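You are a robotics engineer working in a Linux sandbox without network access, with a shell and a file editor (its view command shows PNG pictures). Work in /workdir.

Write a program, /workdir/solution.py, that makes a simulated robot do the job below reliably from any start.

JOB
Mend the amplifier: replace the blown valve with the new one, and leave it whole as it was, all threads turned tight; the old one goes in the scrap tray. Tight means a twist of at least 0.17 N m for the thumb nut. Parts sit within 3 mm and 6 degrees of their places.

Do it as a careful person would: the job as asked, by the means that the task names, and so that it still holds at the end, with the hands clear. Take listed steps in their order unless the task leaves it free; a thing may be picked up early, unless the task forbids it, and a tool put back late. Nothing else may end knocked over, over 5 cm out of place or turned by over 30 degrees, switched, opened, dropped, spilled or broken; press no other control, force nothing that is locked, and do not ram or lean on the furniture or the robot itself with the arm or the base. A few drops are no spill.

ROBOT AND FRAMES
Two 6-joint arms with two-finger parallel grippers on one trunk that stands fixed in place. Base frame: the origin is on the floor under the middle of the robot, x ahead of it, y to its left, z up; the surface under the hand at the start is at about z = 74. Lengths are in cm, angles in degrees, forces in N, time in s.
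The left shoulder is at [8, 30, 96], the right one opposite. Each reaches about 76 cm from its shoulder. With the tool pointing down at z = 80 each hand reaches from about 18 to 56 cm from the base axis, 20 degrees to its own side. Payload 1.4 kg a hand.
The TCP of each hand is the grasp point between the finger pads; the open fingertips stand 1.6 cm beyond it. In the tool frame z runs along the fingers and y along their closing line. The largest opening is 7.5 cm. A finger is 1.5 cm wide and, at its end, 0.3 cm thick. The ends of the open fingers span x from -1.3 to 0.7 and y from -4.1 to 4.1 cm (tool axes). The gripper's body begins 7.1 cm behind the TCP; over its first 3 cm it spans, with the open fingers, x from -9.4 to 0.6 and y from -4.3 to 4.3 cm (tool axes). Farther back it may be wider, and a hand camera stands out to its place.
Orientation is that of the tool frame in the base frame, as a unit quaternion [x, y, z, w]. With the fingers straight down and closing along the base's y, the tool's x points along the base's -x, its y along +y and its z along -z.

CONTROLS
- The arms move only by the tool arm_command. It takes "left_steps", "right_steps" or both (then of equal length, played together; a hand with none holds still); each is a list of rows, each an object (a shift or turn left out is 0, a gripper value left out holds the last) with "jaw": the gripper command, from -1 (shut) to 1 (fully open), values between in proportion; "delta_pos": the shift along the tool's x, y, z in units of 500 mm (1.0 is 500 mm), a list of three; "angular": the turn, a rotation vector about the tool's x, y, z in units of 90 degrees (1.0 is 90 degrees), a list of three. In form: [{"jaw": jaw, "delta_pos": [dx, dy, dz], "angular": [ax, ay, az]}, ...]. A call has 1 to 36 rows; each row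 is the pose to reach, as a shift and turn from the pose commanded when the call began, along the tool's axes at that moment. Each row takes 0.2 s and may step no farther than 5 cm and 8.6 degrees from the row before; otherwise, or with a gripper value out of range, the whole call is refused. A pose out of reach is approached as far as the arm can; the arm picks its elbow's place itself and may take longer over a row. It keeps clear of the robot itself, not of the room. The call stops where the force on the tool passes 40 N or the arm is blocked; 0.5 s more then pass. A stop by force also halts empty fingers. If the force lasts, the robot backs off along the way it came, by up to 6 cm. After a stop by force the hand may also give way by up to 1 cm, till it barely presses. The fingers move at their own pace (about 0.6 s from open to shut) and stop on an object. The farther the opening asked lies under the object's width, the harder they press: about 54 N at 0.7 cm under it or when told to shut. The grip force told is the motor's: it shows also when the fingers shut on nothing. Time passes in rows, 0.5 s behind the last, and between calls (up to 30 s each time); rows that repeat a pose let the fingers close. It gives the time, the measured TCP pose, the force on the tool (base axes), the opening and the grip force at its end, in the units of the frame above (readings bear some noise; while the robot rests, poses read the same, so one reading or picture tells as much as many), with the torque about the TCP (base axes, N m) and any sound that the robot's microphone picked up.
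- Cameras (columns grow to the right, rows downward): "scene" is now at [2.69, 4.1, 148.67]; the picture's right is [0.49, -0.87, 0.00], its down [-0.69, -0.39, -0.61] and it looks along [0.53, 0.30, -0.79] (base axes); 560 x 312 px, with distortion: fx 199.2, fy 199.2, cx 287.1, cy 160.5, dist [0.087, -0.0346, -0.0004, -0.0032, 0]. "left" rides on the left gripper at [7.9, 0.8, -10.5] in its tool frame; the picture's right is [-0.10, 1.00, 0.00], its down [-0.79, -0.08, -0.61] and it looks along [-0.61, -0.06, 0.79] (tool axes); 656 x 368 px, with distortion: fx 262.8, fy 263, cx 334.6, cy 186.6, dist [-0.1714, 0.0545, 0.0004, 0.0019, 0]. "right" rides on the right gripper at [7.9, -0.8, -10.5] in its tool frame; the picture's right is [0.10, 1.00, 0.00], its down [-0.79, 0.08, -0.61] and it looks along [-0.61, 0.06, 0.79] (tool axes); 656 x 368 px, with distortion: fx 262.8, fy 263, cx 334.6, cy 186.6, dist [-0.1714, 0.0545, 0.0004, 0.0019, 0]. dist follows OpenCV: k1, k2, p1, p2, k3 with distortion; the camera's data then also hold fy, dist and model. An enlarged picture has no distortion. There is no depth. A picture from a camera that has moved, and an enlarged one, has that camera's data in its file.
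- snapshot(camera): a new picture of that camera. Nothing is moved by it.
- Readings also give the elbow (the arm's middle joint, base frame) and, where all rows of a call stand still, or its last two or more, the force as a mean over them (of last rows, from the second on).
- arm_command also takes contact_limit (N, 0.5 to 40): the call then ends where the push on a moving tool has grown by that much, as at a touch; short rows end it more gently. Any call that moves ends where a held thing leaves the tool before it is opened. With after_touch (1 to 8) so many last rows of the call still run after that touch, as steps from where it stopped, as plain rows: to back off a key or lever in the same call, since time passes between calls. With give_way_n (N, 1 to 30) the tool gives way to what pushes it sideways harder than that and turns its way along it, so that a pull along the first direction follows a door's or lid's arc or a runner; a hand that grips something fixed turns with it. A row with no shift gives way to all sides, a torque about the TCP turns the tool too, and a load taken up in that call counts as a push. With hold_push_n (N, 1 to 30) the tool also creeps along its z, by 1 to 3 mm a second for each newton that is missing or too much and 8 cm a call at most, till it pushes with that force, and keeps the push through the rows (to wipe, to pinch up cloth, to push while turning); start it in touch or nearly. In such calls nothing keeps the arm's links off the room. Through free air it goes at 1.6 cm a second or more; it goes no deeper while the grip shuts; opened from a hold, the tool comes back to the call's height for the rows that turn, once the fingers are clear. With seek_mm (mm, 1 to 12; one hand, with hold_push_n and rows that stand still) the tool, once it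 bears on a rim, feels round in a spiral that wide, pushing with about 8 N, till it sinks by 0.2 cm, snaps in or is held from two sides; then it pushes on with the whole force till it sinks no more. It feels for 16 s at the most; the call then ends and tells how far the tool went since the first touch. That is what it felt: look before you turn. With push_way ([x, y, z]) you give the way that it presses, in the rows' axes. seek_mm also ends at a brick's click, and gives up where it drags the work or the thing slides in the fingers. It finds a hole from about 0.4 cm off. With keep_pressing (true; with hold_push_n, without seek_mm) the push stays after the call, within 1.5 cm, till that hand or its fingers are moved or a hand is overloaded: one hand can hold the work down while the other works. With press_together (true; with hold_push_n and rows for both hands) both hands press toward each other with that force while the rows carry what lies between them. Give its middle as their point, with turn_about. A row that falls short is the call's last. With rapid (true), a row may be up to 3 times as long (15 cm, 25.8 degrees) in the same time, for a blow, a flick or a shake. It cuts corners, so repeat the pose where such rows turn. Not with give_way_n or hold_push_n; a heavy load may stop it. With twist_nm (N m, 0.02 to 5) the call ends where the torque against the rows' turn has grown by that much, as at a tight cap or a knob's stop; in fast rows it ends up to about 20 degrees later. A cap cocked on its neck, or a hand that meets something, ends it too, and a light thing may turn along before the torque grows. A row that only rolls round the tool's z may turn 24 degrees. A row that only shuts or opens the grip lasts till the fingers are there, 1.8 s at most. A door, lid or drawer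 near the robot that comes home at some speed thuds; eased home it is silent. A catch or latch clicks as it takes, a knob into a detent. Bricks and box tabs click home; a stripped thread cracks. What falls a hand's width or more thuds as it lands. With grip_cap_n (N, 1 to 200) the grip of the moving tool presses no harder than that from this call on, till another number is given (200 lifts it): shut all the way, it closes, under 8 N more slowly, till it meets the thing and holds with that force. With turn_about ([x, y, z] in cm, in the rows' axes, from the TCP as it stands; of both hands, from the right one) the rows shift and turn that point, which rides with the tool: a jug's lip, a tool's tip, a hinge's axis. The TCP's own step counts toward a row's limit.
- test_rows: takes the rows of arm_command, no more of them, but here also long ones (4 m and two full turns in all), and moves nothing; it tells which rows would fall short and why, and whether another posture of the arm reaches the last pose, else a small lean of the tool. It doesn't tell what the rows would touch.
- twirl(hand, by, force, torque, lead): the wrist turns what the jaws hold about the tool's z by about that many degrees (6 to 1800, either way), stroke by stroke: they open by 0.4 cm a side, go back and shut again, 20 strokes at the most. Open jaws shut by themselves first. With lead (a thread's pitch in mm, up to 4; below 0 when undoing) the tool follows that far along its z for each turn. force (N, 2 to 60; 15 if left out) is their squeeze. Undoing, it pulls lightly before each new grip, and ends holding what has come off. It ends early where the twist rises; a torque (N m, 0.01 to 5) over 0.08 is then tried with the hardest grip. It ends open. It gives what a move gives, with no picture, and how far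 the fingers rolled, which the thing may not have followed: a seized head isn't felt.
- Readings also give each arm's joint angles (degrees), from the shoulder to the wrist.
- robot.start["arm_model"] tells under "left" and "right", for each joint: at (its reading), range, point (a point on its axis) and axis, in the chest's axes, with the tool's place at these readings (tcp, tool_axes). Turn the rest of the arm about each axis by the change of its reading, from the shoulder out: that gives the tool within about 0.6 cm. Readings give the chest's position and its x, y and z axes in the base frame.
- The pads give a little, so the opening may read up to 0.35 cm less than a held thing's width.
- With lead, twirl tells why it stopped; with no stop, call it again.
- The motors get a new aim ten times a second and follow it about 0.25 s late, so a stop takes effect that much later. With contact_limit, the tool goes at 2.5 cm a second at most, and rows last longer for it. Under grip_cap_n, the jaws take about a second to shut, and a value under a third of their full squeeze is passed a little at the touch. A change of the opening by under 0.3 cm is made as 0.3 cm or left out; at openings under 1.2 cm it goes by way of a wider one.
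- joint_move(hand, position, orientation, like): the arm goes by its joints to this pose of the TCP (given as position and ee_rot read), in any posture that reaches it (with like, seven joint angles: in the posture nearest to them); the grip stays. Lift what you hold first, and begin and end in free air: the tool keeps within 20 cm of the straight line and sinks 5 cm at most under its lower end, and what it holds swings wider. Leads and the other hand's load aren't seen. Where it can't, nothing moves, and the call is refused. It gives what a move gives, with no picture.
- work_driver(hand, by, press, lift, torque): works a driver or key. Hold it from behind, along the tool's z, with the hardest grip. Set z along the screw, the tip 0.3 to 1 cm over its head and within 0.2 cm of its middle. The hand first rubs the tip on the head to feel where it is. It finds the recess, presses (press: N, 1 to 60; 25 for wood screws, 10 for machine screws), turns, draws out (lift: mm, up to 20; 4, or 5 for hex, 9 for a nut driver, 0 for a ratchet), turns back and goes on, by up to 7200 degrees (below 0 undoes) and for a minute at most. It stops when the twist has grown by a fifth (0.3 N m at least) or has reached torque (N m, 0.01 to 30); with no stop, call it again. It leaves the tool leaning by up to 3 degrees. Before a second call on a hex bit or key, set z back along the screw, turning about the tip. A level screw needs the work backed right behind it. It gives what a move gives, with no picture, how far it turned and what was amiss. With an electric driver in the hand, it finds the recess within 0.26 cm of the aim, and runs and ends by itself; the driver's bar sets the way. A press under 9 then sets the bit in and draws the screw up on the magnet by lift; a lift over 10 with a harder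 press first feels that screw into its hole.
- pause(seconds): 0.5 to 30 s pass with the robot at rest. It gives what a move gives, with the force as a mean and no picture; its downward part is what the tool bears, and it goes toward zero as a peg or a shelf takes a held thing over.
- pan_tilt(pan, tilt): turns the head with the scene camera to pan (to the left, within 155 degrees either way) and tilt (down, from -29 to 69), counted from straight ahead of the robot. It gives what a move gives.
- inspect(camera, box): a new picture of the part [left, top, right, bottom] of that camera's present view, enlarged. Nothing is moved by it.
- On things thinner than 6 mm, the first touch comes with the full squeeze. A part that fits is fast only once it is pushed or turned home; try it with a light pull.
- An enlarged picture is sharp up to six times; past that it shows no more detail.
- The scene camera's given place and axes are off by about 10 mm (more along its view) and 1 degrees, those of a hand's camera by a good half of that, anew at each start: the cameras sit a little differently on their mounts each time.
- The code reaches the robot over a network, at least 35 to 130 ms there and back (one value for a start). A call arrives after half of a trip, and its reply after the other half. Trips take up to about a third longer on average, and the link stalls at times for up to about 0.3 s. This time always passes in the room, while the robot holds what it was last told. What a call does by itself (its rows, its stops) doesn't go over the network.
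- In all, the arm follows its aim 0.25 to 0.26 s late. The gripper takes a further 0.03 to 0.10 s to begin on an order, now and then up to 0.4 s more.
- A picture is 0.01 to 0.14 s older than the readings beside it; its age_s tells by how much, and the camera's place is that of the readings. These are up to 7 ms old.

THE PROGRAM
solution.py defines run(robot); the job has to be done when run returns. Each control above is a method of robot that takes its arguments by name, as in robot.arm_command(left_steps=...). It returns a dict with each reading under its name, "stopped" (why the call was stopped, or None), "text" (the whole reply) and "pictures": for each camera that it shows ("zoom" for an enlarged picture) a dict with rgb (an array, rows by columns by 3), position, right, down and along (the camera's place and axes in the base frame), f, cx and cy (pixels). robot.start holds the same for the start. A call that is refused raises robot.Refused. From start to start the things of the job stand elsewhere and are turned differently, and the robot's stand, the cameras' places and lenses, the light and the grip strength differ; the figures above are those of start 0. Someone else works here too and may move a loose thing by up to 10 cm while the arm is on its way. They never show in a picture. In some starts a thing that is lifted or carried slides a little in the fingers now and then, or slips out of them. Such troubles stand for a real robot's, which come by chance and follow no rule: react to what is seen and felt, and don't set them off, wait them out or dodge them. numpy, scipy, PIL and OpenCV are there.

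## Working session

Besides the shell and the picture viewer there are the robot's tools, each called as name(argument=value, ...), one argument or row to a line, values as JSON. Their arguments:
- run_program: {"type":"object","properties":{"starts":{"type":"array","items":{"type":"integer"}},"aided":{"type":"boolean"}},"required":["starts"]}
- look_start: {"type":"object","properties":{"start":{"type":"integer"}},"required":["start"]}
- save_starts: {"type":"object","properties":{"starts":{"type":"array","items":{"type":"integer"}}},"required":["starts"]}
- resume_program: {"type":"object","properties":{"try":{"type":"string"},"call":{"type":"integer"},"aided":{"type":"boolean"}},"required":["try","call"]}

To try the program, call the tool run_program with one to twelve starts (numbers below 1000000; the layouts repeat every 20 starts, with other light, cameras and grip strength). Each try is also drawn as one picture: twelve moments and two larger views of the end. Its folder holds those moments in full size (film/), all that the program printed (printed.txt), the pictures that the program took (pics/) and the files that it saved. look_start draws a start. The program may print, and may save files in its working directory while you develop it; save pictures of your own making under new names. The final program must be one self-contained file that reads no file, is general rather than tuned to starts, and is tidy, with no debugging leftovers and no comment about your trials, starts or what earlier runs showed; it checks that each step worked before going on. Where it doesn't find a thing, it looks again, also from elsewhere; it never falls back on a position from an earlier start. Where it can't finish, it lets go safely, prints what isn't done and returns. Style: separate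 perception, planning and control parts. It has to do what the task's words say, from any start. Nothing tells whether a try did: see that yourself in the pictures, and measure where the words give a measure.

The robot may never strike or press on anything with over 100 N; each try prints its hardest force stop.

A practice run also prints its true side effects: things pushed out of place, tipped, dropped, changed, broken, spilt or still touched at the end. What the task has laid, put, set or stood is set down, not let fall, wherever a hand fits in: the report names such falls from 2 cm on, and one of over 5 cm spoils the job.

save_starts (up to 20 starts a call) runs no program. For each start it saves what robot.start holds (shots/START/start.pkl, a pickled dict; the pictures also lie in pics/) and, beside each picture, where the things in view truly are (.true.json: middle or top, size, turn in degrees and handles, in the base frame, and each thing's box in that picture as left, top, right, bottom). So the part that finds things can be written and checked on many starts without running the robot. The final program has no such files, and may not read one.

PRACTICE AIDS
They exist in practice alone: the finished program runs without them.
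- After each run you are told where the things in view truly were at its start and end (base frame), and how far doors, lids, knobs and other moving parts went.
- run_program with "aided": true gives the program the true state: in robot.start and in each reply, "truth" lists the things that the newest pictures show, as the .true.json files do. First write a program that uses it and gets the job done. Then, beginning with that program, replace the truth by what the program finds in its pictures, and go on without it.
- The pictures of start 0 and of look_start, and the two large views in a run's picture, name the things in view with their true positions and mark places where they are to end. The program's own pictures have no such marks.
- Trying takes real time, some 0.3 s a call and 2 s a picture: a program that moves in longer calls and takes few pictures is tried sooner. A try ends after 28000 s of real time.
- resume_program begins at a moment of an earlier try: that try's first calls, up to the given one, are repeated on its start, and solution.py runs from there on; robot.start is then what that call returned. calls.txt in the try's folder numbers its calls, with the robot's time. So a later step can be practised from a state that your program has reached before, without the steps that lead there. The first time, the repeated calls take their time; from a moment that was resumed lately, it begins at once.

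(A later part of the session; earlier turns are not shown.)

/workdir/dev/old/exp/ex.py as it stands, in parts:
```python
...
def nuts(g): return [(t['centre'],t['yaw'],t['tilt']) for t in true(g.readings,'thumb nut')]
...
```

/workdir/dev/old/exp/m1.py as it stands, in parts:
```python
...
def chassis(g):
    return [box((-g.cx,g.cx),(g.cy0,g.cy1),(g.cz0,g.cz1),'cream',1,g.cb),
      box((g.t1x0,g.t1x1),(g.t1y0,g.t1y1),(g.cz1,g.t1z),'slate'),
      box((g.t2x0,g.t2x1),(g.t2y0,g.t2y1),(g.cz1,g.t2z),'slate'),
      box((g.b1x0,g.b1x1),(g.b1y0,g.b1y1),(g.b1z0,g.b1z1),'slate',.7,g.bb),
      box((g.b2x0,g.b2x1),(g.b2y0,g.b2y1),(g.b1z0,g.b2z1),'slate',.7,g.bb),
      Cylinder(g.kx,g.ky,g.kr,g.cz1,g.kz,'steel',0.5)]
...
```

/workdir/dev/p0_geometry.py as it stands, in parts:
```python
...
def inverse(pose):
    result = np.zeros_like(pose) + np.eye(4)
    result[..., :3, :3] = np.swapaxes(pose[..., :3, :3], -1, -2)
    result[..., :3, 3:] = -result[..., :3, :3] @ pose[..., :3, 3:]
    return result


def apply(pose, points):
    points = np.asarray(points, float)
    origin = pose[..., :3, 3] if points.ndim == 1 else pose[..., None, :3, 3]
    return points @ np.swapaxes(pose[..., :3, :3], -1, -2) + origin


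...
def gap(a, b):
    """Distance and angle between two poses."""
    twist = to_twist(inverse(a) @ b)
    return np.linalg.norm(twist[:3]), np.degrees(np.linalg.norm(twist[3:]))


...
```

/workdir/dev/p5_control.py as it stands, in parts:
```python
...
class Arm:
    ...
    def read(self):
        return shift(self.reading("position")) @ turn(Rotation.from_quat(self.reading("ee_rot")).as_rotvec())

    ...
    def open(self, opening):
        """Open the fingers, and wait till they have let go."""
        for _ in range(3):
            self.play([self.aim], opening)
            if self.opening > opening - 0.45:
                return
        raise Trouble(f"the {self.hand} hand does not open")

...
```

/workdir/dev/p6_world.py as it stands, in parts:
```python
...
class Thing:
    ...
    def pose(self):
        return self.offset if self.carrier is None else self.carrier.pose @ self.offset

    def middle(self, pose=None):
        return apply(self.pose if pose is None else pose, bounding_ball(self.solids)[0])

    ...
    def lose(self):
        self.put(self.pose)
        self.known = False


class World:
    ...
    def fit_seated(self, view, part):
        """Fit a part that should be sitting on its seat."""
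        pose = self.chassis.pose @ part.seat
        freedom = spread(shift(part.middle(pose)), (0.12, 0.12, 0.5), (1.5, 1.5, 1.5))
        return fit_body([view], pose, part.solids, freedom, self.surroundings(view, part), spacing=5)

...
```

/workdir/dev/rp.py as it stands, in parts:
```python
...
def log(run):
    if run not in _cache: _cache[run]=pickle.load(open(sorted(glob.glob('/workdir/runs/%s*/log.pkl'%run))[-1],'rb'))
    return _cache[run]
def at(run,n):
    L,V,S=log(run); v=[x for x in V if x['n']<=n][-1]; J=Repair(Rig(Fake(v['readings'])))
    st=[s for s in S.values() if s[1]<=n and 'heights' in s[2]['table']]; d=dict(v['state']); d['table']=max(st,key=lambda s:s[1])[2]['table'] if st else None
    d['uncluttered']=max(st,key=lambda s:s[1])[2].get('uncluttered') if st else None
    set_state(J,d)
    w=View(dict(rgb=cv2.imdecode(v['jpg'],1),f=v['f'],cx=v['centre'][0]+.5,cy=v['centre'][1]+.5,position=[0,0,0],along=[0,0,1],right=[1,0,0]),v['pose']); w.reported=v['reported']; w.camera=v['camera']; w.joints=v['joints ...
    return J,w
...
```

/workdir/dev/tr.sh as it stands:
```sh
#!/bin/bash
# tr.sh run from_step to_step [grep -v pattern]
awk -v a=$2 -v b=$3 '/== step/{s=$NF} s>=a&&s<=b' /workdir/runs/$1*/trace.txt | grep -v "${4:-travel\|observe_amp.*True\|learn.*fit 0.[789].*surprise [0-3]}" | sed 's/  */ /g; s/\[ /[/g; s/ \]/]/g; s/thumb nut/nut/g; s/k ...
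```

```bash
cd /workdir/dev; sed -n 305,326p p8_skills.py; cat p2_fit.py
```

```text
        return True

    def grasp(self, thing, hold, pose):
        """Take hold of a thing, at a pose that differs from its own by a spin at most."""
        arm, handling = self.arms[hold.hand], thing.handling
        tool = pose @ handling.grasps[hold.grasp]
        thing.put(pose, thing.carrier)
        if not self.pinch(arm, thing, tool, self.planner.opening(arm.hand, thing, tool)):
            return False
        if not arm.grips(handling.width):
            raise Trouble(f"the fingers missed the {thing.name}")
        thing.grasp = hold.grasp
        return True

    def rescue(self, thing):
        """Take a thing just as it lies, or as it sits in the hand, and leave it handier."""
        rescue, pose = required(self.planner.rescue(thing), f"get at the {thing.name}")
        arm = self.arms[rescue.hand]
        if thing.carrier is None:
            if not self.pinch(arm, thing, rescue.tool, rescue.opening):
                return
            if not arm.grips(thing.handling.width + 0.3, 0.8):


# =============================================================================
# Perception: solids, pictures, and fitting the first to the second
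# =============================================================================

COLOURS = {
    "black": (34, 32, 30), "slate": (55, 54, 54), "cream": (160, 148, 116),
    "brass": (135, 97, 27), "brown": (76, 48, 34), "red": (70, 16, 11),
    "steel": (132, 126, 117), "china": (175, 168, 155), "wood": (169, 130, 81),
    "blue": (46, 74, 120), "glass": (76, 71, 64), "table": (130, 128, 125),
    "knurl": (112, 80, 24), "groove": (58, 50, 42), "maroon": (42, 9, 7),
}


def warmth(rgb):
    """Red against blue, from -1 to 1."""
    return (rgb[..., 0] - rgb[..., 2]) / (rgb[..., 0] + rgb[..., 2] + 12)


def distance_from_faces(heights):
    """Signed distance from a solid, given the heights over its square-set faces."""
    return np.linalg.norm(np.maximum(heights, 0), axis=-1) + np.minimum(heights.max(-1), 0)


class Hull:
    """A convex solid. `weight` is the trust in its edges; at 0 it only hides things."""

    def __init__(self, corners, colour, weight=1.0, bevel=0.0, creases=True):
        self.colour, self.weight, self.bevel, self.creases = colour, weight, bevel, creases
        self.corners = np.array(corners, float)
        hull = ConvexHull(self.corners)
        planes, self.edges = list(hull.equations), []
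        for face, neighbours in enumerate(hull.neighbors):
            for other in neighbours[neighbours > face]:
                n1, n2 = hull.equations[face, :3], hull.equations[other, :3]
                if n1 @ n2 < 0.999999:
                    ends = np.intersect1d(hull.simplices[face], hull.simplices[other])
                    self.edges.append((*self.corners[ends], n1, n2))
                    core = self.corners[ends[0]] - bevel * (n1 + n2)
                    for normal in unit([n1 + n2, 5 * n1 + 2 * n2, 2 * n1 + 5 * n2]) if bevel else ():
                        planes.append(np.r_[normal, -normal @ core - bevel])
        self.planes = np.unique(np.round(planes, 7), axis=0)
        self.faces = np.unique(np.round(hull.equations, 7), axis=0)

    def outline(self, eye, step):
        """Points and tangents on the edges that face the eye, and which are creases."""
        found = []
        for a, b, n1, n2 in self.edges:
            facing = int(n1 @ (eye - a) > 0) + int(n2 @ (eye - a) > 0)
            length = np.linalg.norm(b - a)
            if facing == 0 or (facing == 2 and not self.creases) or length < 0.5 * step:
                continue
            count = max(1, int(length / step))
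            tangent = (b - a) / length
            places = self.bevel + (length - 2 * self.bevel) * (np.arange(count) + 0.5) / count
            points = a + np.outer(places, tangent)
            if self.bevel:
                out = n1 + n2 if facing == 2 else np.cross(tangent, eye - a)
                points = points + self.bevel * (unit(out * (out @ (n1 + n2))) - n1 - n2)
            found.append((points, np.tile(tangent, (count, 1)), np.full(count, facing == 2)))
        return found

    def hit(self, eye, rays):
        """Distance along each ray to the solid, or infinity."""
        height = self.planes[:, :3] @ eye + self.planes[:, 3]
        slope = rays @ self.planes[:, :3].T
        distance = -height / np.where(np.abs(slope) < 1e-9, 1e-9, slope)
        enter = np.where(slope < 0, distance, -np.inf).max(1)
        leave = np.where(slope >= 0, distance, np.inf).min(1)
        return np.where((enter < leave) & (enter > 0), enter, np.inf)

    def distance(self, points):
        return distance_from_faces(points @ self.faces[:, :3].T + self.faces[:, 3])

    def shifted(self, offset):
        return Hull(self.corners + offset, self.colour, self.weight, self.bevel, self.creases)


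class Cylinder:
    """A round solid along z."""

    def __init__(self, x, y, radius, z0, z1, colour, weight=1.0):
        self.centre, self.radius, self.z0, self.z1 = np.array([x, y], float), radius, z0, z1
        self.colour, self.weight = colour, weight
        self.corners = np.array([[x + radius * np.cos(a), y + radius * np.sin(a), z]
                                 for a in np.arange(12) * np.pi / 6 for z in (z0, z1)])

    def outline(self, eye, step):
        found = []
        away = eye[:2] - self.centre
        count = max(10, int(2 * np.pi * self.radius / step))
        angles = np.arange(count) * 2 * np.pi / count
        out = np.column_stack([np.cos(angles), np.sin(angles)])
        near = out @ away > self.radius
        for z, face_seen in ((self.z0, eye[2] < self.z0), (self.z1, eye[2] > self.z1)):
            keep = near | face_seen
            if self.z1 - self.z0 < 0.02 and not face_seen:
                continue
            points = np.column_stack([self.centre + self.radius * out, np.full(count, z)])
            tangents = np.column_stack([-out[:, 1], out[:, 0], np.zeros(count)])
            crease = near & face_seen & (self.z1 - self.z0 >= 0.02)
            found.append((points[keep], tangents[keep], crease[keep]))
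        count = int((self.z1 - self.z0) / step + 0.5)
        if count and np.linalg.norm(away) > self.radius:
            heights = self.z0 + (self.z1 - self.z0) * (np.arange(count) + 0.5) / count
            for side in (-1, 1):
                a = np.arctan2(away[1], away[0]) + side * np.arccos(self.radius / np.linalg.norm(away))
                foot = self.centre + self.radius * np.array([np.cos(a), np.sin(a)])
                found.append((np.column_stack([np.tile(foot, (count, 1)), heights]),
                              np.tile(UP, (count, 1)), np.zeros(count, bool)))
        return found

    def hit(self, eye, rays):
        away = eye[:2] - self.centre
        a = np.maximum((rays[:, :2] ** 2).sum(1), 1e-12)
        b = rays[:, :2] @ away
        square = b * b - a * (away @ away - self.radius ** 2)
        root = np.sqrt(np.maximum(square, 0))
        rise = np.where(np.abs(rays[:, 2]) < 1e-9, 1e-9, rays[:, 2])
        t0, t1 = (self.z0 - eye[2]) / rise, (self.z1 - eye[2]) / rise
        enter = np.maximum((-b - root) / a, np.minimum(t0, t1))
        leave = np.minimum((-b + root) / a, np.maximum(t0, t1))
        return np.where((square > 0) & (enter < leave) & (enter > 0), enter, np.inf)

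    def distance(self, points):
        aside = np.linalg.norm(points[..., :2] - self.centre, axis=-1) - self.radius
        return distance_from_faces(np.stack([aside, self.z0 - points[..., 2], points[..., 2] - self.z1], -1))

    def shifted(self, offset):
        return Cylinder(*(self.centre + offset[:2]), self.radius, self.z0 + offset[2], self.z1 + offset[2],
                        self.colour, self.weight)


class Balls:
    """Balls that together cover something. They hide things but have no edges."""

    colour, weight = "black", 0

    def __init__(self, centres, radii):
        self.corners, self.radii = centres, radii

    def hit(self, eye, rays):
        along = unit(rays) @ (self.corners - eye).T
        through = (((self.corners - eye) ** 2).sum(1) - along ** 2 < self.radii ** 2) & (along > 0)
        return np.where(through, along - self.radii, np.inf).min(1) / np.linalg.norm(rays, axis=1)

    def distance(self, points):
        return (cdist(points, self.corners) - self.radii).min(1)


def box(xs, ys, zs, colour, weight=1.0, bevel=0.0, creases=True):
    return Hull(list(itertools.product(xs, ys, zs)), colour, weight, bevel, creases)


def disc(x, y, radius, z, colour, weight=1.0):
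    """A round mark or the mouth of a hole in a face at height z."""
    return Cylinder(x, y, radius, z - 0.005, z + 0.005, colour, weight)


def corners_of(solids):
    return np.vstack([solid.corners for solid in solids])


def bounding_ball(solids):
    corners = corners_of(solids)
    middle = (corners.min(0) + corners.max(0)) / 2
    return middle, 1.25 * np.linalg.norm(corners - middle, axis=1).max()


def sample(image, pixels):
    """An image's values at a two-dimensional array of pixels."""
    return cv2.remap(np.asarray(image, np.float32), np.float32(pixels), None, cv2.INTER_LINEAR,
                     borderMode=cv2.BORDER_REPLICATE)


def camera_pose(picture):
    """The camera's pose as the robot reports it: x right, y down, z along."""
    return frame(picture["position"], picture["along"], picture["right"])


class View:
    """A picture without distortion and the pose that its camera is believed to have."""

    def __init__(self, picture, pose=None):
        self.rgb = np.asarray(picture["rgb"], np.float32)
        self.f = float(picture["f"])
        self.centre = np.array([picture["cx"], picture["cy"]], float) - 0.5
        self.size = np.array(self.rgb.shape[1::-1])
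        self.reported = camera_pose(picture)
        self.pose = self.reported if pose is None else pose
        self.table_colour, self._blurred = None, {}

    def blurred(self, sigma):
        if sigma not in self._blurred:
            self._blurred[sigma] = cv2.GaussianBlur(self.rgb, (0, 0), sigma)
        return self._blurred[sigma]

    def without_glare(self):
        """The same view, with what is blinding white painted as brass."""
        dulled = copy.copy(self)
        glare = np.clip((self.rgb[..., 1:2] - 180) / 25, 0, 1) * np.clip((self.rgb[..., :1] - 198) / 20, 0, 1)
        dulled.rgb, dulled._blurred = self.rgb + glare * (1.3 * np.float32(COLOURS["brass"]) - self.rgb), {}
        return dulled

    def project(self, points):
        """Pixels and depths of base-frame points."""
        local = apply(inverse(self.pose), points)
        depth = local[..., 2]
        return self.centre + self.f * local[..., :2] / np.maximum(depth, 0.1)[..., None], depth

    def rays(self, pixels):
        """Base-frame directions through pixels, each of depth 1."""
        flat = (np.asarray(pixels, float) - self.centre) / self.f
        return np.concatenate([flat, np.ones_like(flat[..., :1])], -1) @ self.pose[:3, :3].T

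    def on_plane(self, pixels, height):
        """Where the rays through pixels meet a level plane."""
        rays, eye = self.rays(pixels), self.pose[:3, 3]
        return eye + rays * ((height - eye[2]) / np.minimum(rays[..., 2:], -1e-3))

    def contains(self, pixels, margin=0):
        return ((pixels >= margin) & (pixels <= self.size - 1 - margin)).all(-1)

    def colours(self, pixels, sigma=0.7):
        """Colours at a two-dimensional array of pixels."""
        return sample(self.blurred(sigma), pixels)

    def outline(self, pose, solids):
        """A mask of the pixels that a body covers."""
        mask = np.zeros(self.rgb.shape[:2], np.uint8)
        for solid in solids:
            pixels = np.rint(self.project(apply(pose, solid.corners))[0]).astype(np.int32)
            cv2.fillConvexPoly(mask, cv2.convexHull(pixels), 1)
        return mask > 0

    def cast(self, pixels, bodies):
        """Depth and colour name of what the (pose, solids) pairs show at pixels."""
        rays = self.rays(pixels)
        depth, names = np.full(len(rays), np.inf), np.full(len(rays), "table", dtype=object)
        for pose, solids in bodies:
            eye, local = apply(inverse(pose), self.pose[:3, 3]), rays @ pose[:3, :3]
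            middle, radius = bounding_ball(solids)
            near = np.flatnonzero(np.linalg.norm(np.cross(unit(local), middle - eye), axis=1) < radius)
            for solid in solids if len(near) else ():
                distance = solid.hit(eye, local[near])
                nearer = distance < depth[near]
                depth[near[nearer]], names[near[nearer]] = distance[nearer], solid.colour
        return depth, names


class Edges:
    """The edges that a body should show in a view, and those found near them."""

    PEAKS = 4

    def __init__(self, view, pose, solids, others, spacing):
        self.view = view
        eye = apply(inverse(pose), view.pose[:3, 3])
        points, tangents, weights = [np.zeros((0, 3))], [np.zeros((0, 3))], [np.zeros(0)]
        owners, creases = [], [np.zeros(0, bool)]
        for solid in solids:
            step = spacing * np.linalg.norm(solid.corners.mean(0) - eye) / view.f
            for p, t, crease in solid.outline(eye, step) if solid.weight else ():
                points.append(p)
                tangents.append(t)
                creases.append(crease)
                weights.append(solid.weight * np.where(crease, 0.4, 1.0))
                owners += [solid] * len(p)
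        points, tangents, weights, creases = map(np.concatenate, (points, tangents, weights, creases))
        pixels, depth = view.project(apply(pose, points))
        along = view.project(apply(pose, points + 0.01 * tangents))[0] - pixels
        normals = unit(along[:, ::-1] * [1, -1])
        keep = np.flatnonzero((depth > 2) & view.contains(pixels, 3))
        bodies = [(pose, solids)] + list(others)
        sides = [view.cast(pixels[keep] + s * 1.3 * normals[keep], bodies) for s in (-1, 1)]
        (depth0, names0), (depth1, names1) = sides
        slack = 0.15 + 5 * depth[keep] / view.f
        seen = view.cast(pixels[keep], bodies)[0] > depth[keep] - 0.04 - 0.15 * slack
        own = np.array([owners[i].colour for i in keep], dtype=object)
        seen &= ((names0 == own) | (depth0 > depth[keep] - slack))
        seen &= ((names1 == own) | (depth1 > depth[keep] - slack))
        seen &= (names0 == own) | (names1 == own)
        flush = np.maximum(depth0, depth1) < depth[keep] + slack
        seen &= (names0 != names1) | creases[keep] | ~flush
        keep = keep[seen]
        before, after = (np.array([COLOURS[n] for n in names[seen]], float).reshape(-1, 3)
                         for names in (names0, names1))
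        self.points, self.pixels, self.normals = points[keep], pixels[keep], normals[keep]
        self.owners = [owners[i] for i in keep]
        self.own_side = np.where((names1 == own)[seen], 1, -1)
        self.own_warmth = warmth(np.where(self.own_side[:, None] > 0, after, before))
        self.signed = np.abs(np.log(after / before)).max(1, initial=0) > 0.8
        self.contrast = unit(after - before)
        hue = after / after.mean(1, keepdims=True) - before / before.mean(1, keepdims=True)
        self.hue = unit(hue) * (np.linalg.norm(hue, axis=1, keepdims=True) > 0.4)
        self.weights = weights[keep] * np.where((after == before).all(1) & ~creases[keep], 0.5, 1.0)
        to_camera = inverse(view.pose) @ pose
        local = apply(to_camera, self.points)
        pull = np.column_stack([self.normals, -(self.normals * local[:, :2]).sum(1) / local[:, 2]])
        pull = view.f * pull / local[:, 2:] @ to_camera[:3, :3]
        self.jacobian = np.hstack([pull, np.cross(self.points, pull)])

    def search(self, reach, step):
        """Find the likeliest colour steps within `reach` pixels across each edge."""
        count = int(np.ceil(reach / step)) + 2
        offsets = np.arange(-count, count + 1) * step
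        lines = self.pixels[:, None] + offsets[None, :, None] * self.normals[:, None]
        along = (self.normals[:, ::-1] * [1, -1])[:, None]
        sigma = round(0.6 * step, 1)
        colours = sum(self.view.colours(lines + k * step * along, sigma) for k in (-2, -1, 0, 1, 2)) / 5
        slope = colours[:, 2:] - colours[:, :-2]
        expected = np.maximum(np.einsum("nkc,nc->nk", slope, self.contrast), 1.3 * np.einsum("nkc,nc->nk", slope, self.hue))
        strength = np.where(self.signed[:, None], expected, np.linalg.norm(slope, axis=2))
        strength = strength * self.view.contains(lines[:, 1:-1], 1)
        left, middle, right = strength[:, :-2], strength[:, 1:-1], strength[:, 2:]
        relative = np.maximum(middle, 0) / (colours[:, 2:-2].mean(2) + 30)
        quality = np.where((middle > left) & (middle >= right), relative ** 2 / (relative ** 2 + 0.04), 0)
        tint = warmth(np.where(self.own_side[:, None, None] > 0, colours[:, 4:], colours[:, :-4]))
        quality *= 0.25 + 0.75 * np.exp(-0.5 * ((tint - self.own_warmth[:, None] - 0.03) / 0.22) ** 4)
        fine = 0.5 * (left - right) / np.minimum(left - 2 * middle + right, -1e-6)
        best = np.argsort(-quality, axis=1)[:, :self.PEAKS]
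        places = offsets[2:-2] + step * np.clip(fine, -0.5, 0.5)
        self.places = np.take_along_axis(places, best, 1)
        self.quality = np.take_along_axis(quality, best, 1)


class Fit:
    """A body's fitted pose, its base-frame covariance, and how well pictures bear it out."""

    def __init__(self, pose, covariance=None, support=0.0, amount=0.0, score=-np.inf):
        self.pose, self.covariance = pose, covariance
        self.support, self.amount, self.score = support, amount, score


class EdgeMatch:
    """The linearised problem of laying predicted edges on found ones."""

    FLOOR = 0.12
    SHARED = 0.15

    def __init__(self, edges, scales, prior, offset):
        self.jacobian = np.vstack([e.jacobian / s for e, s in zip(edges, scales)])
        self.places = np.vstack([e.places / s for e, s in zip(edges, scales)])
        self.quality = np.vstack([e.quality for e in edges])
        self.weights = np.concatenate([e.weights for e in edges])
        self.prior, self.stiffness, self.offset = prior, np.linalg.inv(prior), offset

    def match(self, twist, sigma):
        miss = self.places - (self.jacobian @ twist)[:, None]
        return self.quality * np.exp(-0.5 * (miss / sigma) ** 2)

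    def score(self, twist):
        total = twist + self.offset
        seen = self.weights @ np.log((self.FLOOR + self.match(twist, 1.0).max(1)) / (self.FLOOR + 0.2))
        return self.SHARED * seen - 0.5 * total @ self.stiffness @ total

    def refine(self, twist, sigmas):
        for sigma in sigmas:
            match = self.match(twist, sigma) ** 1.5
            share = match / (self.FLOOR + match.sum(1, keepdims=True))
            weighted = self.jacobian.T * (self.SHARED * self.weights / min(sigma, 0.6) ** 2)
            self.information = (weighted * share.sum(1)) @ self.jacobian
            twist = np.linalg.solve(self.information + self.stiffness,
                                    weighted @ (share * self.places).sum(1) - self.stiffness @ self.offset)
        return twist

    def result(self, pose, twist):
        amount = self.weights @ (self.match(twist, 1.2).max(1) > 0.15)
        posterior = adjoint(pose) @ np.linalg.inv(self.information + self.stiffness) @ adjoint(pose).T
        return Fit(pose, posterior, amount / self.weights.sum(), amount, self.score(twist))

    def distinct(self, twists, count):
        chosen = []
        for twist in twists:
            if all(np.abs(self.jacobian @ (twist - other)).mean() > 1.2 for other in chosen):
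                chosen.append(twist)
            if len(chosen) == count:
                break
        return chosen

    def candidates(self, count=3000):
        """A few different twists that score well, the best first."""
        random = np.random.default_rng(0)
        draws = random.standard_normal((count, 6)) @ np.linalg.cholesky(self.prior).T - self.offset
        draws[0] = 0
        grid = np.arange(-40, 41)
        near = self.quality[:, :, None] * np.exp(-0.5 * ((self.places[:, :, None] - grid) / 2.0) ** 2)
        table = (np.log(self.FLOOR + near.max(1)) * self.weights[:, None]).astype(np.float32)
        moves = (draws @ self.jacobian.T).astype(np.float32)
        scores = table[np.arange(len(table)), np.clip(np.rint(moves), -40, 40).astype(int) + 40].sum(1)
        guesses = self.distinct(draws[np.argsort(-scores)[:400]], 14)
        refined = [self.refine(guess, (3, 2.5, 2, 2, 1.5, 1.2, 1)) for guess in guesses]
        return self.distinct(sorted(refined, key=self.score, reverse=True), 4)


def fit_body(views, pose, solids, covariance, others=(), spacing=6, enough=0.85):
    """Move a body from `pose`, within a base-frame covariance, onto its edges in the views."""
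    prior = adjoint(inverse(pose)) @ covariance @ adjoint(inverse(pose)).T + 1e-10 * np.eye(6)

    def pose_problem(current, limit):
        edges = [Edges(view, current, solids, others, spacing * (1 if limit < 10 else 1.4)) for view in views]
        edges = [e for e in edges if len(e.points) >= 6]
        if not edges:
            return None, 0
        reaches = [3 * np.sqrt(np.percentile(((e.jacobian @ prior) * e.jacobian).sum(1), 80)) + 3
                   for e in edges]
        reaches = [max(4.0, min(r, limit * r / max(reaches))) for r in reaches]
        scales = [max(1.0, r / 24) for r in reaches]
        for e, reach, scale in zip(edges, reaches, scales):
            e.search(reach, scale)
        return EdgeMatch(edges, scales, prior, to_twist(inverse(pose) @ current)), max(reaches)

    def settle(current, reach):
        for _ in range(7):
            problem, reach = pose_problem(current, reach / 2.2)
            if problem is None:
                return Fit(pose)
            if reach > 4:
                schedules = ((5, 4, 3, 2.5, 2, 1.5, 1.2, 1, 1), (2, 1.5, 1.2, 1, 1), (1, 1, 1))
            else:
                schedules = ((1.5, 1.2, 1, 0.8, 0.8, 0.8),)
            twist = max((problem.refine(np.zeros(6), s) for s in schedules), key=problem.score)
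            current = current @ from_twist(twist)
            if reach <= 4 and np.abs(problem.jacobian @ twist).mean() < 0.3:
                break
        return problem.result(current, twist)

    best = Fit(pose)
    first, first_reach = pose_problem(pose, np.inf)
    for guess in first.candidates() if first else ():
        fit = settle(pose @ from_twist(guess), first_reach)
        if fit.score > best.score:
            best = fit
        if best.support >= enough:
            break
    return best
```

```bash
cd /workdir/dev; cat rp.py; cat hooks.py; cat x_fall.py; cat p0_geometry.py | grep -n "^def \|^class "; ls ../runs | tail -30
```

```text
"""replay helper: J=at(run,n) -> Repair object in the state of picture n (table from step states); view(n)"""
import sys,pickle,glob,os,time
sys.path.insert(0,'/workdir/dev'); import mk
exec(mk.source()); exec(open('/workdir/dev/dbg.py').read())
_h=open('/workdir/dev/hooks.py').read(); exec('def everything'+_h.split('def everything')[1].split('RESUME, LAST')[0])
class Fake:
    class Refused(Exception): pass
    def __init__(s,r): s.start=dict(r,pictures={})
_cache={}
def log(run):
    if run not in _cache: _cache[run]=pickle.load(open(sorted(glob.glob('/workdir/runs/%s*/log.pkl'%run))[-1],'rb'))
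    return _cache[run]
def at(run,n):
    L,V,S=log(run); v=[x for x in V if x['n']<=n][-1]; J=Repair(Rig(Fake(v['readings'])))
    st=[s for s in S.values() if s[1]<=n and 'heights' in s[2]['table']]; d=dict(v['state']); d['table']=max(st,key=lambda s:s[1])[2]['table'] if st else None
    d['uncluttered']=max(st,key=lambda s:s[1])[2].get('uncluttered') if st else None
    set_state(J,d)
    w=View(dict(rgb=cv2.imdecode(v['jpg'],1),f=v['f'],cx=v['centre'][0]+.5,cy=v['centre'][1]+.5,position=[0,0,0],along=[0,0,1],right=[1,0,0]),v['pose']); w.reported=v['reported']; w.camera=v['camera']; w.joints=v['joints']; w.n=v['n']; w.truth=v['truth']
    return J,w
def shown(J,w,things=None,**k):
    W=J.world; things=W.present() if things is None else things
    return overlay(w,[(t.pose,t.solids) for t in things],W.own_bodies(w)+[(t.pose,t.solids) for t in W.present() if t not in things],text=str(w.n),**k)


# ---- development hooks ----
import base64, pickle, sys, time, traceback, zlib
np.set_printoptions(precision=2, suppress=True, linewidth=190)
LOG, VIEWS, DEPTH, JOB = [], [], [0], []
TRACE = []
def note(*a):
    t = JOB[0].rig.readings.get('time_s', 0)
    TRACE.append('%4d %6.1f ' % (len(LOG) + BASE[0], t) + '  ' * DEPTH[0] + ' '.join(map(str, a)))
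    with open('trace.txt', 'a') as f: f.write(TRACE[-1] + '\n')
BASE = [0]
_call = Rig.call
def _logged(self, name, **k):
    r = _call(self, name, **k)
    LOG.append((name, k, {a: b for a, b in r.items() if a != 'pictures'}))
    if r.get('stopped'): note('!! stopped:', r['stopped'])
    if 'out of reach' in r.get('text', ''): note('!! OUT OF REACH', [l for l in r['text'].split('\n') if 'out of reach' in l][0][50:200])
    if r.get('heard'): note('heard', r['heard'])
    return r
Rig.call = _logged
_pic = Rig.picture
def _logpic(self, camera, *a, **k):
    v = _pic(self, camera, *a, **k); v.n = len(LOG) + BASE[0]
    W = JOB[0].world
    VIEWS.append(dict(n=v.n, jpg=cv2.imencode('.png', v.rgb.astype(np.uint8))[1], f=v.f, centre=v.centre, pose=v.pose.copy(), reported=v.reported, camera=camera, joints=v.joints,
        tools={h: a.pose for h, a in self.arms.items()}, openings={h: a.opening for h, a in self.arms.items()}, amp=self.calibration.amplifier, mount=dict(self.calibration.mount),
        truth=LOG[-1][2].get('truth'), state=get_state(JOB[0], False), readings={a: b for a, b in self.readings.items() if a not in ('pictures', 'truth', 'text', 'arm_model')}))
    return v
Rig.picture = _logpic
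def tw(T):
    t = to_twist(T); return np.r_[t[:3], np.degrees(t[3:])]
def truth_of(name):
    for _, _, r in LOG[:-3:-1]:
        found = [t for t in r.get('truth') or [] if t['name'] == name and 'centre' in t]
        if found: return found
    return []
MID = {'thumb nut': 0.65, 'guard cage': 6.3, 'keeper bar': 0.4, 'valve shield': 4.4, 'blown valve': 4.0, 'new valve': 4.0, 'scrap tray': 1.5, 'valve stand': 0.9}
def versus(thing):
    if thing is None or thing.name not in MID or thing.offset is None or (thing.carrier is not None and not JOB[0].world.chassis.known): return ''
    mine = apply(thing.pose, (0, 0, MID[thing.name])); ts = truth_of(thing.name)
    if not ts: return '%s at %s' % (thing.name, mine)
    t = min(ts, key=lambda t: np.linalg.norm(mine - t['centre']))
    return '%s at %s err %s tilt %.1f/%s' % (thing.name, mine, mine - t['centre'], angle_between(thing.pose[:3, 2], UP), t.get('tilt'))
def brief(x):
    if isinstance(x, Thing): return x.name
    if isinstance(x, Arm): return x.hand
    if isinstance(x, Hold): return '%s%d' % (x.hand[0], x.grasp)
    if isinstance(x, Transfer): return '>'.join(map(brief, x.holds)) + ' cost %.1f' % x.cost
    if isinstance(x, Rescue): return '%s cost %.0f open %.1f pinch %s tilt %.0f' % (x.hand, x.cost, x.opening, apply(x.grasp, PINCH), angle_between(x.tool[:3, 2], -UP))
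    if isinstance(x, Fit): return 'fit %.2f/%.0f' % (x.support, x.amount)
    if isinstance(x, View): return 'view%d' % x.n
    if isinstance(x, np.ndarray) and x.shape == (4, 4): return '@%s' % np.round(x[:3, 3], 1)
    if isinstance(x, (tuple, list)): return '(' + ','.join(map(brief, x[:4])) + ')'
    if isinstance(x, (float, np.floating)): return '%.2f' % x
    if isinstance(x, (int, str, bool, np.integer, np.bool_, type(None), np.ndarray)): return str(x)
    return '.'
def traced(cls, name, enter=True, check=False):
    if not hasattr(cls, name): return
    f = getattr(cls, name)
    def g(self, *a, **k):
        head = name + '(' + ', '.join(map(brief, a)) + ')'; t0 = time.process_time()
        if enter: note(head)
        DEPTH[0] += 1
        try: r = f(self, *a, **k)
        finally: DEPTH[0] -= 1
        thing = next((x for x in a if isinstance(x, Thing)), None); cpu = time.process_time() - t0
        if not enter or check: note('  ->' if enter else head + ' ->', brief(r) if r is not None or not check else '', versus(thing) if check else '', 'cpu %.1f' % cpu if cpu > 1.5 and not enter else '')
        return r
    setattr(cls, name, g)
for n in 'wake prepare take_off stand_up scrap fit_part fit_nut finish recover back_off give_up calibrate survey unscrew bring hand_over press_home check_seated screw_down'.split(): traced(Repair, n)
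for n in 'grasp lift set_down mate rescue'.split(): traced(Repair, n, True, True)
for n in 'sight sight_load release find_in find_near look_closely seems_moved'.split(): traced(Repair, n, False, True)
for n in 'travel'.split(): traced(Repair, n, False)
_learn = Calibration.learn
def _learned(self, view, fit):
    note('learn', view.camera, brief(fit), 'surprise %.1f' % self.surprise(view, fit)[2]); _learn(self, view, fit)
Calibration.learn = _learned
for n in 'observe_amplifier relearn_arm fit_fingers fit_resting fit_gripped fit_seated tray_is_filled'.split(): traced(World, n, False)
for n in 'transfer strokes pressing allot_spots rescue'.split(): traced(Planner, n, False)
for n in 'is_tight comes_off'.split(): traced(Wrench, n, False)
traced(HoleSearch, 'missed', False)
def _fitting(name):
    f = getattr(Fitting, name)
    def g(self, *a):
        f(self, *a); note(name, brief(a), '->', np.r_[self.place()[0], self.place()[1]], 'F', self.arm.reading('contact_force'), [(t['centre'], t['tilt']) for t in truth_of(self.part.name) if np.linalg.norm(self.part.middle() - t['centre']) < 4])
    setattr(Fitting, name, g)
for n in ('wiggle', 'lower'): _fitting(n)
_close = Arm.close
def _closed(self, force):
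    _close(self, force); note('close', force, 'width %.2f grip %.1f' % (self.opening, self.reading('gripper_force')))
Arm.close = _closed
_push = Arm.push
def _pushed(self, pose, point, force):
    _push(self, pose, point, force); note('push', force, 'moved', tw(inverse(pose) @ self.pose)[3:], self.pose[:3, 3] - pose[:3, 3], 'F', self.reading('contact_force'))
Arm.push = _pushed
_stroke = Wrench.stroke
def _stroked(self, *a, **k):
    e = apply(self.arm.pose, PINCH) - apply(self.tool(), PINCH)
    r = _stroke(self, *a, **k); note('stroke', brief(a), 'off', e, 'w %.2f tz %.2f' % (self.arm.opening, self.arm.reading('torque')[2]), [(t['centre'][2], t['yaw'], t['tilt']) for t in truth_of('thumb nut') if np.linalg.norm(self.nut.middle() - t['centre']) < 3], 'h %.2f' % self.height); return r
Wrench.stroke = _stroked
_bias = Repair.learn_bias
def _biased(self, arm, part):
    _bias(self, arm, part); note('bias', tw(part.bias), versus(part))
Repair.learn_bias = _biased
_init = Trouble.__init__
def _troubled(self, *a):
    _init(self, *a); note('!! TROUBLE', *a)
Trouble.__init__ = _troubled
def everything(W): return [W.chassis, *W.covers, W.old_valve, W.new_valve, W.tray, W.stand]
def get_state(J, table=True):
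    W, g = J.world, J.rig; T = everything(W)
    def who(c): return c.hand if isinstance(c, Arm) else 'chassis' if c is W.chassis else None if c is None else 'cal'
    import copy
    return dict(cal=copy.deepcopy(g.calibration.__dict__), aims={h: (a.aim, a.droop) for h, a in g.arms.items()},
        things=[({k: v for k, v in t.__dict__.items() if k in ('known', 'offset', 'grasp', 'bias')}, who(t.carrier), t in W.things) for t in T],
        cage=int(W.cage.handling is CAGE_HANDLINGS[1]), uncluttered=W.uncluttered.copy() if table else None, spots={T.index(t): p for t, p in J.planner.spots.items()}, holds={T.index(t): (h.hand, int(h.grasp)) for t, h in J.holds.items()},
        table={k: getattr(W.table, k).astype(np.uint8) for k in ('bare', 'beyond', 'tops', 'bound', 'heights', 'inland') if hasattr(W.table, k)} if table else None,
        lenses={k: {a: (b if a != 'rgb' else b.shape) for a, b in v.items()} for k, v in g.lenses.items()})
def set_state(J, d):
    W, g = J.world, J.rig; T = everything(W); g.calibration.__dict__.update(d['cal'])
    for h, a in g.arms.items(): a.aim, a.droop = d['aims'][h]
    for t, (v, c, present) in zip(T, d['things']):
        t.__dict__.update(v); t.carrier = {'chassis': W.chassis, 'cal': g.calibration, None: None, **g.arms}[c]
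    W.things = [t for t, x in zip(T, d['things']) if x[2]]
    J.planner.spots = {T[i]: p for i, p in d['spots'].items()}; J.holds = {T[i]: Hold(*h) for i, h in d['holds'].items()}
    g.lenses = {k: {a: (b if a != 'rgb' else np.zeros(b, np.uint8)) for a, b in v.items()} for k, v in d['lenses'].items()}
    W.cage.handling = CAGE_HANDLINGS[d.get('cage', 0)]
    if d.get('uncluttered') is not None: W.uncluttered = d['uncluttered']
    if d['table']:
        for k, v in d['table'].items(): setattr(W.table, k, v.astype(bool if k in ('bare', 'beyond') else float))
        if 'heights' in d['table']:
            empty = W.table.heights[..., None] <= np.arange(W.table.distances.shape[2])
            if not empty.all(): W.table.distances = ndimage.distance_transform_edt(empty, (0.5, 0.5, 1))
RESUME, LAST, PATIENCE = None, 99, 99
class Enough(Exception): pass
def run(robot):
    if RESUME: robot.start.setdefault('pictures', {})
    J = Repair(Rig(robot)); JOB.append(J); first = 0; STATES = {}
    if RESUME:
        first, BASE[0], d = pickle.loads(zlib.decompress(base64.b64decode(RESUME))); set_state(J, d)
    def wrapped(i, step):
        def f(thing):
            if i not in STATES: STATES[i] = (i, len(LOG) + BASE[0], get_state(J)); note('== step', i)
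            if sum('TROUBLE' in l for l in TRACE) > PATIENCE: raise Enough()
            step(thing)
        return f
    def numbered(steps=J.steps()):
        i = -1
        for s in steps:
            i += s.vital
            if first <= i <= LAST: yield Step(s.label, wrapped(i, s.action), s.thing, s.vital)
    J.steps = numbered
    try:
        undone = J.run(); print('undone:', undone, 'time', J.rig.readings['time_s'])
        STATES[LAST + 1] = (LAST + 1, len(LOG) + BASE[0], get_state(J))
    except Enough: print('enough')
    except Exception:
        note(traceback.format_exc()); print(traceback.format_exc()[-200:])
    pickle.dump((LOG, VIEWS, STATES), open('log.pkl', 'wb'))
# experiment: open the hand once at a random moment while each big part is carried, then photograph it
_PLAY = Arm.play; FALL = dict(rows=None, done=set(), rng=None)
def _play(self, aims, opening=None, **k):
    W = JOB[0].world; thing = W.load(self)
    if FALL['rng'] is None and thing: FALL['rng'] = np.random.default_rng(int(W.chassis.pose[0, 3] * 1000))
    key = (thing.name if thing else None, bool(W.new_valve.carrier is W.chassis))
    if thing is None or thing in W.nuts or key in FALL['done'] or key[0] not in FALL_PARTS or opening is not None: return _PLAY(self, aims, opening, **k)
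    if FALL['rows'] is None: FALL['rows'] = int(FALL['rng'].integers(4, 12 + thing.handling.lift * 0.8 + 10))
    if FALL['rows'] >= len(aims): FALL['rows'] -= len(aims); return _PLAY(self, aims, opening, **k)
    n = FALL['rows']; FALL['rows'] = None; FALL['done'].add(key)
    if n: _PLAY(self, aims[:n], None, **k)
    note('== DROP', versus(thing))
    _PLAY(self, [self.aim] * 2, min(7.5, self.opening + 1.0)); self.rig.call('pause', seconds=2); _PLAY(self, [self.aim], 0)
    thing.lose()
    J = JOB[0]
    if PHOTO:
        J.back_off(); J.rig.overview(0.0); ts = truth_of(thing.name); note('== LIES', ts)
        if ts:
            c = np.array(ts[0]['centre']); J.rig.picture('scene', c + np.array([[-12, -12, -5], [12, 12, 8], [-12, 12, 8], [12, -12, -5]]))
            for hand in J.hand_views(c, (25, 31, 38), 4.5, 2): J.rig.picture(hand); note('== LIES', truth_of(thing.name))
    raise Trouble('dropped')
Arm.play = _play
FALL_PARTS = ('guard cage', 'keeper bar', 'valve shield', 'blown valve'); PHOTO = True
_attempt = Repair.attempt
def _att(self, step):
    step.vital = False
    ok = _attempt(self, step); note('== RESULT', step.label, ok)
    if not ok and step.thing is not None and self.world.fitted(step.thing): raise Enough()
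    return ok
Repair.attempt = _att
_outlooks = Repair.outlooks
Repair.outlooks = lambda self: itertools.islice(_outlooks(self), 3)
Repair.stand_up = lambda self, part: None
23:def unit(v):
28:def wrap(angle, period=360.0):
32:def bearing(v):
37:def angle_between(a, b):
41:def combinations(*values):
46:def shift(x, y=None, z=None):
53:def turn(rotation_vector):
59:def turn_in_plane(angle, first, second):
67:def turn_x(angle):
71:def turn_y(angle):
75:def turn_z(angle):
79:def inverse(pose):
86:def apply(pose, points):
92:def raised(pose, height):
96:def rotation_of(pose):
100:def to_twist(pose):
104:def from_twist(twist):
108:def frame(origin, z_axis, x_hint):
117:def level(pose, height=None):
123:def gap(a, b):
129:def adjoint(pose):
138:def spread(pose, shifts, turns):
033_start52
033_start53
033_start55
033_start56
033_start57
033_start59
034_start60
034_start62
034_start64
034_start66
034_start70
034_start72
034_start73
034_start78
035_start83
035_start85
035_start87
035_start91
035_start92
035_start95
035_start97
035_start99
036_start100
036_start102
036_start104
036_start106
036_start108
036_start110
036_start113
036_start116
```

```bash
cd /workdir/dev; mkdir -p old/1030 && cp p[0-9]*_*.py hooks.py old/1030/; cat ed.py; sed -n 84,142p p0_geometry.py; W=190 ./tr.sh 036_start104 3 4 'learn|observe|travel|fit_' | head -70
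```

```text
def sub(f,a,b,count=1):
    s=open('/workdir/dev/'+f).read()
    assert s.count(a)>=1,(f,'missing',a[:70])
    assert count==0 or s.count(a)==count,(f,s.count(a),a[:70])
    open('/workdir/dev/'+f,'w').write(s.replace(a,b))
def between(f,a,b,new):
    s=open('/workdir/dev/'+f).read(); assert s.count(a)==1,(f,s.count(a),a); i=s.index(a); j=s.index(b,i+1) if b else len(s)
    open('/workdir/dev/'+f,'w').write(s[:i]+new+s[j:])


def apply(pose, points):
    points = np.asarray(points, float)
    origin = pose[..., :3, 3] if points.ndim == 1 else pose[..., None, :3, 3]
    return points @ np.swapaxes(pose[..., :3, :3], -1, -2) + origin


def raised(pose, height):
    return shift(0, 0, height) @ pose


def rotation_of(pose):
    return Rotation.from_matrix(pose[:3, :3]).as_rotvec()


def to_twist(pose):
    return np.r_[pose[:3, 3], rotation_of(pose)]


def from_twist(twist):
    return shift(twist[:3]) @ turn(twist[3:])


def frame(origin, z_axis, x_hint):
    """The pose with this origin and z axis whose x axis is nearest to x_hint."""
    z = unit(z_axis)
    y = unit(np.cross(z, x_hint))
    pose = shift(origin)
    pose[:3, :3] = np.column_stack([np.cross(y, z), y, z])
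    return pose


def level(pose, height=None):
    """The pose set upright, optionally at a given height."""
    x, y, z = pose[:3, 3]
    return shift(x, y, z if height is None else height) @ turn_z(bearing(pose[:3, 0]))


def gap(a, b):
    """Distance and angle between two poses."""
    twist = to_twist(inverse(a) @ b)
    return np.linalg.norm(twist[:3]), np.degrees(np.linalg.norm(twist[3:]))


def adjoint(pose):
    """Matrix that carries small twists out of the frame `pose`."""
    rotation = pose[:3, :3]
    result = np.zeros((6, 6))
    result[:3, :3] = result[3:, 3:] = rotation
    result[:3, 3:] = np.cross(pose[:3, 3], rotation.T).T
    return result


def spread(pose, shifts, turns):
    """Base-frame covariance of random shifts along and turns about a frame's axes."""
    sigma = np.r_[np.broadcast_to(shifts, 3), np.radians(np.broadcast_to(turns, 3))]
    root = adjoint(pose) * np.maximum(sigma, 1e-5)
    return root @ root.T
 224 350.9 == step 3
 224 350.9 take_off(cage)
 224 350.9 transfer(cage, .) -> r15 cost 4.5 
 224 350.9 bring(cage, .)
 224 350.9 transfer(cage, .) -> r15 cost 4.5 
 224 350.9 grasp(cage, r15, @[47. -8. 79.3])
 225 354.2 travel(right, @[46.4 -8.1 96.4], 3.75) -> None 
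 226 354.2 learn right fit 0.83/147 surprise 2.0
 226 354.2 observe_amplifier(view226) -> True 
 232 360.3 close 200 width 1.36 grip 60.1
 232 360.3 -> True cage at [47.05 -8.04 85.62] err [0.35 0.96 -0.08] tilt 0.0/0 
 233 360.3 learn right fit 0.72/191 surprise 2.3
 233 360.3 observe_amplifier(view233) -> True 
 234 360.3 fit_gripped(view234, cage, 0.25, 2.50) -> fit 0.65/208 
 234 360.3 bias [-0.03 0.01 0.05 0.22 0. 0.16] cage at [47.09 -8.03 85.59] err [0.39 0.97 -0.11] tilt 0.0/0
 234 360.3 lift(right, cage)
 236 364.1 == DROP cage at [46.42 -8.48 89.35] err [0.52 0.92 0.05] tilt 2.4/3
 239 368.9 back_off()
 244 375.8 travel(right, @[23.2 -54.6 102.]) -> None 
 247 376.9 == LIES [{'name': 'cage', 'centre': [46.1, -9.0, 87.3], 'size': [17.0, 5.6, 12.6], 'yaw': -174.0, 'tilt': 4, 'foot_top_z': [80.8, 93.8]}]
 249 380.6 travel(right, @[36.3 -9.7 93.9], 7.50) -> None 
 250 380.6 == LIES [{'name': 'cage', 'centre': [46.1, -9.1, 87.3], 'size': [17.0, 5.6, 12.6], 'yaw': -174.0, 'tilt': 2, 'foot_top_z': [80.9, 93.7]}]
 251 384.8 travel(right, @[44.1 -19.4 92.6], 7.50) -> None 
 252 384.8 == LIES [{'name': 'cage', 'centre': [46.1, -9.2, 87.3], 'size': [17.0, 5.6, 12.6], 'yaw': -174.0, 'tilt': 2, 'foot_top_z': [80.9, 93.7]}]
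 252 384.8 !! TROUBLE dropped
 252 384.8 recover(cage)
 252 384.8 back_off()
 255 391.5 travel(right, @[23.2 -54.6 102.]) -> None 
 259 392.6 fit_seated(view259, cage) -> fit 0.89/398 
 259 392.6 survey((amplifier), ())
 263 394.2 learn scene fit 0.80/441 surprise 4.6
 263 394.2 observe_amplifier(view263) -> True 
 266 396.2 take_off(cage)
 266 396.2 transfer(new, ., (nut,nut,cage,bar)) -> r38>l2 cost 29.1 
 266 396.2 allot_spots() -> None 
 266 396.2 bring(cage, .)
 266 396.2 transfer(cage, .) -> r15 cost 4.5 
 266 396.2 grasp(cage, r15, @[47.1 -8.1 79.3])
 267 401.5 travel(right, @[46.4 -8.2 96.3], 3.75) -> None 
 268 401.5 observe_amplifier(view268) -> False 
 269 401.5 learn scene fit 0.86/354 surprise 2.0
 269 401.5 observe_amplifier(view269) -> True 
 269 401.5 learn right fit 0.63/116 surprise 4.3
 269 401.5 observe_amplifier(view268) -> True 
 269 401.5 relearn_arm(view268) -> True 
 274 408.5 close 200 width 1.36 grip 59.8
 274 408.5 -> True cage at [47.09 -8.11 85.58] err [0.99 0.89 -1.72] tilt 0.0/5 
 275 408.5 observe_amplifier(view275) -> False 
 275 408.5 bias [0. 0. 0. 0. 0. 0.] cage at [47.09 -8.11 85.58] err [0.99 0.89 -1.72] tilt 0.0/5
 275 408.5 lift(right, cage)
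 278 414.0 !! TROUBLE the cage did not come along
 278 414.0 recover(cage)
 278 414.0 back_off()
 280 416.1 survey((amplifier), ())
 284 417.2 observe_amplifier(view284) -> False 
 285 417.2 fit_resting(view285, amplifier, @[41.2 -5.8 74.], 0.80, 8) -> fit 0.84/351 
 285 417.2 learn scene fit 0.84/295 surprise 0.9
 285 417.2 observe_amplifier(view285) -> True 
 285 417.2 find_near(scene, amplifier, @[41.2 -5.8 74.]) -> 
 285 417.2 find_in(view283, amplifier) -> cpu 5.5
 286 431.6 travel(right, @[23.2 -54.6 102.]) -> None 
 289 432.7 take_off(cage)
 289 432.7 transfer(new, ., (nut,nut,cage,bar)) -> r38>l1 cost 25.6 
 289 432.7 allot_spots() -> None cpu 1.5
 289 432.7 bring(cage, .)
 289 432.7 transfer(cage, .) -> r15 cost 1.2 
 290 443.4 travel(right, @[62.4 -17.2 91.5]) -> None 
 291 443.4 fit_gripped(view291, cage, 0.25, 2.50) -> fit 0.64/199 
 291 443.4 fit_gripped(view291, cage, 0.80, 12) -> fit 0.64/199 
 291 443.4 sight_load(right, cage) -> cage at [61.69 -17.27 83.77] err [1.19 1.73 -2.43] tilt 2.0/6 
```

```bash
cd /workdir/dev; cat > /tmp/t1.py <<'E'
exec(open('/workdir/dev/rp.py').read())
def test(run,n,name):
    L,V,S=log(run)
    for v in [v for v in V if v['n']>=n and v['camera']=='scene' and v['f']>500][:1]:
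        J,w=at(run,v['n']); W=J.world; part=getattr(W,name) if isinstance(name,str) else W.nuts[name]
        if part.carrier is not W.chassis: part.lose()
        fit=W.fit_seated(w,part); seat=W.chassis.pose@part.seat
        print(run,v['n'],'f%.0f'%v['f'],part.name,'sup %.2f/%.0f'%(fit.support,fit.amount),np.round(apply(inverse(seat),part.middle(fit.pose))-apply(inverse(seat),part.middle(seat)),2),'ang %.1f'%gap(seat,fit.pose)[1])
for r,n in (('036_start104',248),('036_start108',179),('035_start85',183),('036_start100',196),('036_start113',191)): test(r,n,'cage')
test('036_start102',310,'old_valve')
test('035_start85',501,'bar')
for r in ('035_start83','035_start87','035_start91','035_start92','035_start95','035_start97'):
    L,V,S=log(r)
    for p in ('cage',0,1): test(r,V[-1]['n'],p)
E
OMP_NUM_THREADS=1 python3 /tmp/t1.py
```

```text
036_start104 248 f697 guard cage sup 0.90/294 [0.09 0.07 0.99] ang 4.1
036_start108 179 f684 guard cage sup 0.94/273 [-0.1   0.1   1.48] ang 4.3
035_start85 183 f1341 guard cage sup 0.83/506 [-0.22  0.08  1.38] ang 5.6
036_start100 196 f679 guard cage sup 0.26/68 [-0.12 -0.09 -0.4 ] ang 1.7
036_start113 191 f625 guard cage sup 0.42/88 [-0.03 -0.05 -1.33] ang 1.0
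036_start102 310 f724 blown valve sup 0.98/41 [-0.   -0.01 -0.04] ang 0.2
035_start85 509 f1341 keeper bar sup 0.47/69 [ 0.07 -0.02 -0.53] ang 0.7
035_start83 660 f881 guard cage sup 0.89/337 [ 0.1   0.01 -0.07] ang 0.5
035_start83 660 f881 thumb nut sup 0.98/56 [ 0.03 -0.   -0.03] ang 0.2
035_start83 660 f881 thumb nut sup 0.95/54 [ 0.06 -0.01 -0.02] ang 0.2
035_start87 734 f1047 guard cage sup 0.93/410 [ 0.14 -0.04  0.04] ang 0.5
035_start87 734 f1047 thumb nut sup 0.99/59 [0.07 0.03 0.08] ang 0.0
035_start87 734 f1047 thumb nut sup 0.99/61 [0.06 0.   0.01] ang 0.2
035_start91 628 f866 guard cage sup 0.93/352 [ 0.1  -0.01  0.  ] ang 0.3
035_start91 628 f866 thumb nut sup 0.97/56 [0.11 0.01 0.06] ang 0.2
035_start91 628 f866 thumb nut sup 0.97/56 [ 0.1  -0.02  0.07] ang 0.2
035_start92 644 f880 guard cage sup 0.93/346 [ 0.17 -0.09  0.05] ang 0.5
035_start92 644 f880 thumb nut sup 0.99/49 [ 0.19  0.01 -0.16] ang 0.3
035_start92 644 f880 thumb nut sup 0.96/55 [ 0.23 -0.05 -0.07] ang 0.4
035_start95 645 f796 guard cage sup 0.98/340 [ 0.04 -0.   -0.03] ang 0.4
035_start95 645 f796 thumb nut sup 0.98/33 [ 0.04  0.01 -0.17] ang 0.1
035_start95 645 f796 thumb nut sup 0.98/35 [ 0.05 -0.   -0.22] ang 0.3
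035_start97 648 f807 guard cage sup 0.96/337 [ 0.08  0.02 -0.03] ang 0.3
035_start97 648 f807 thumb nut sup 0.90/46 [ 0.14 -0.01  0.08] ang 0.2
035_start97 648 f807 thumb nut sup 0.88/44 [ 0.11 -0.03  0.13] ang 0.2
```

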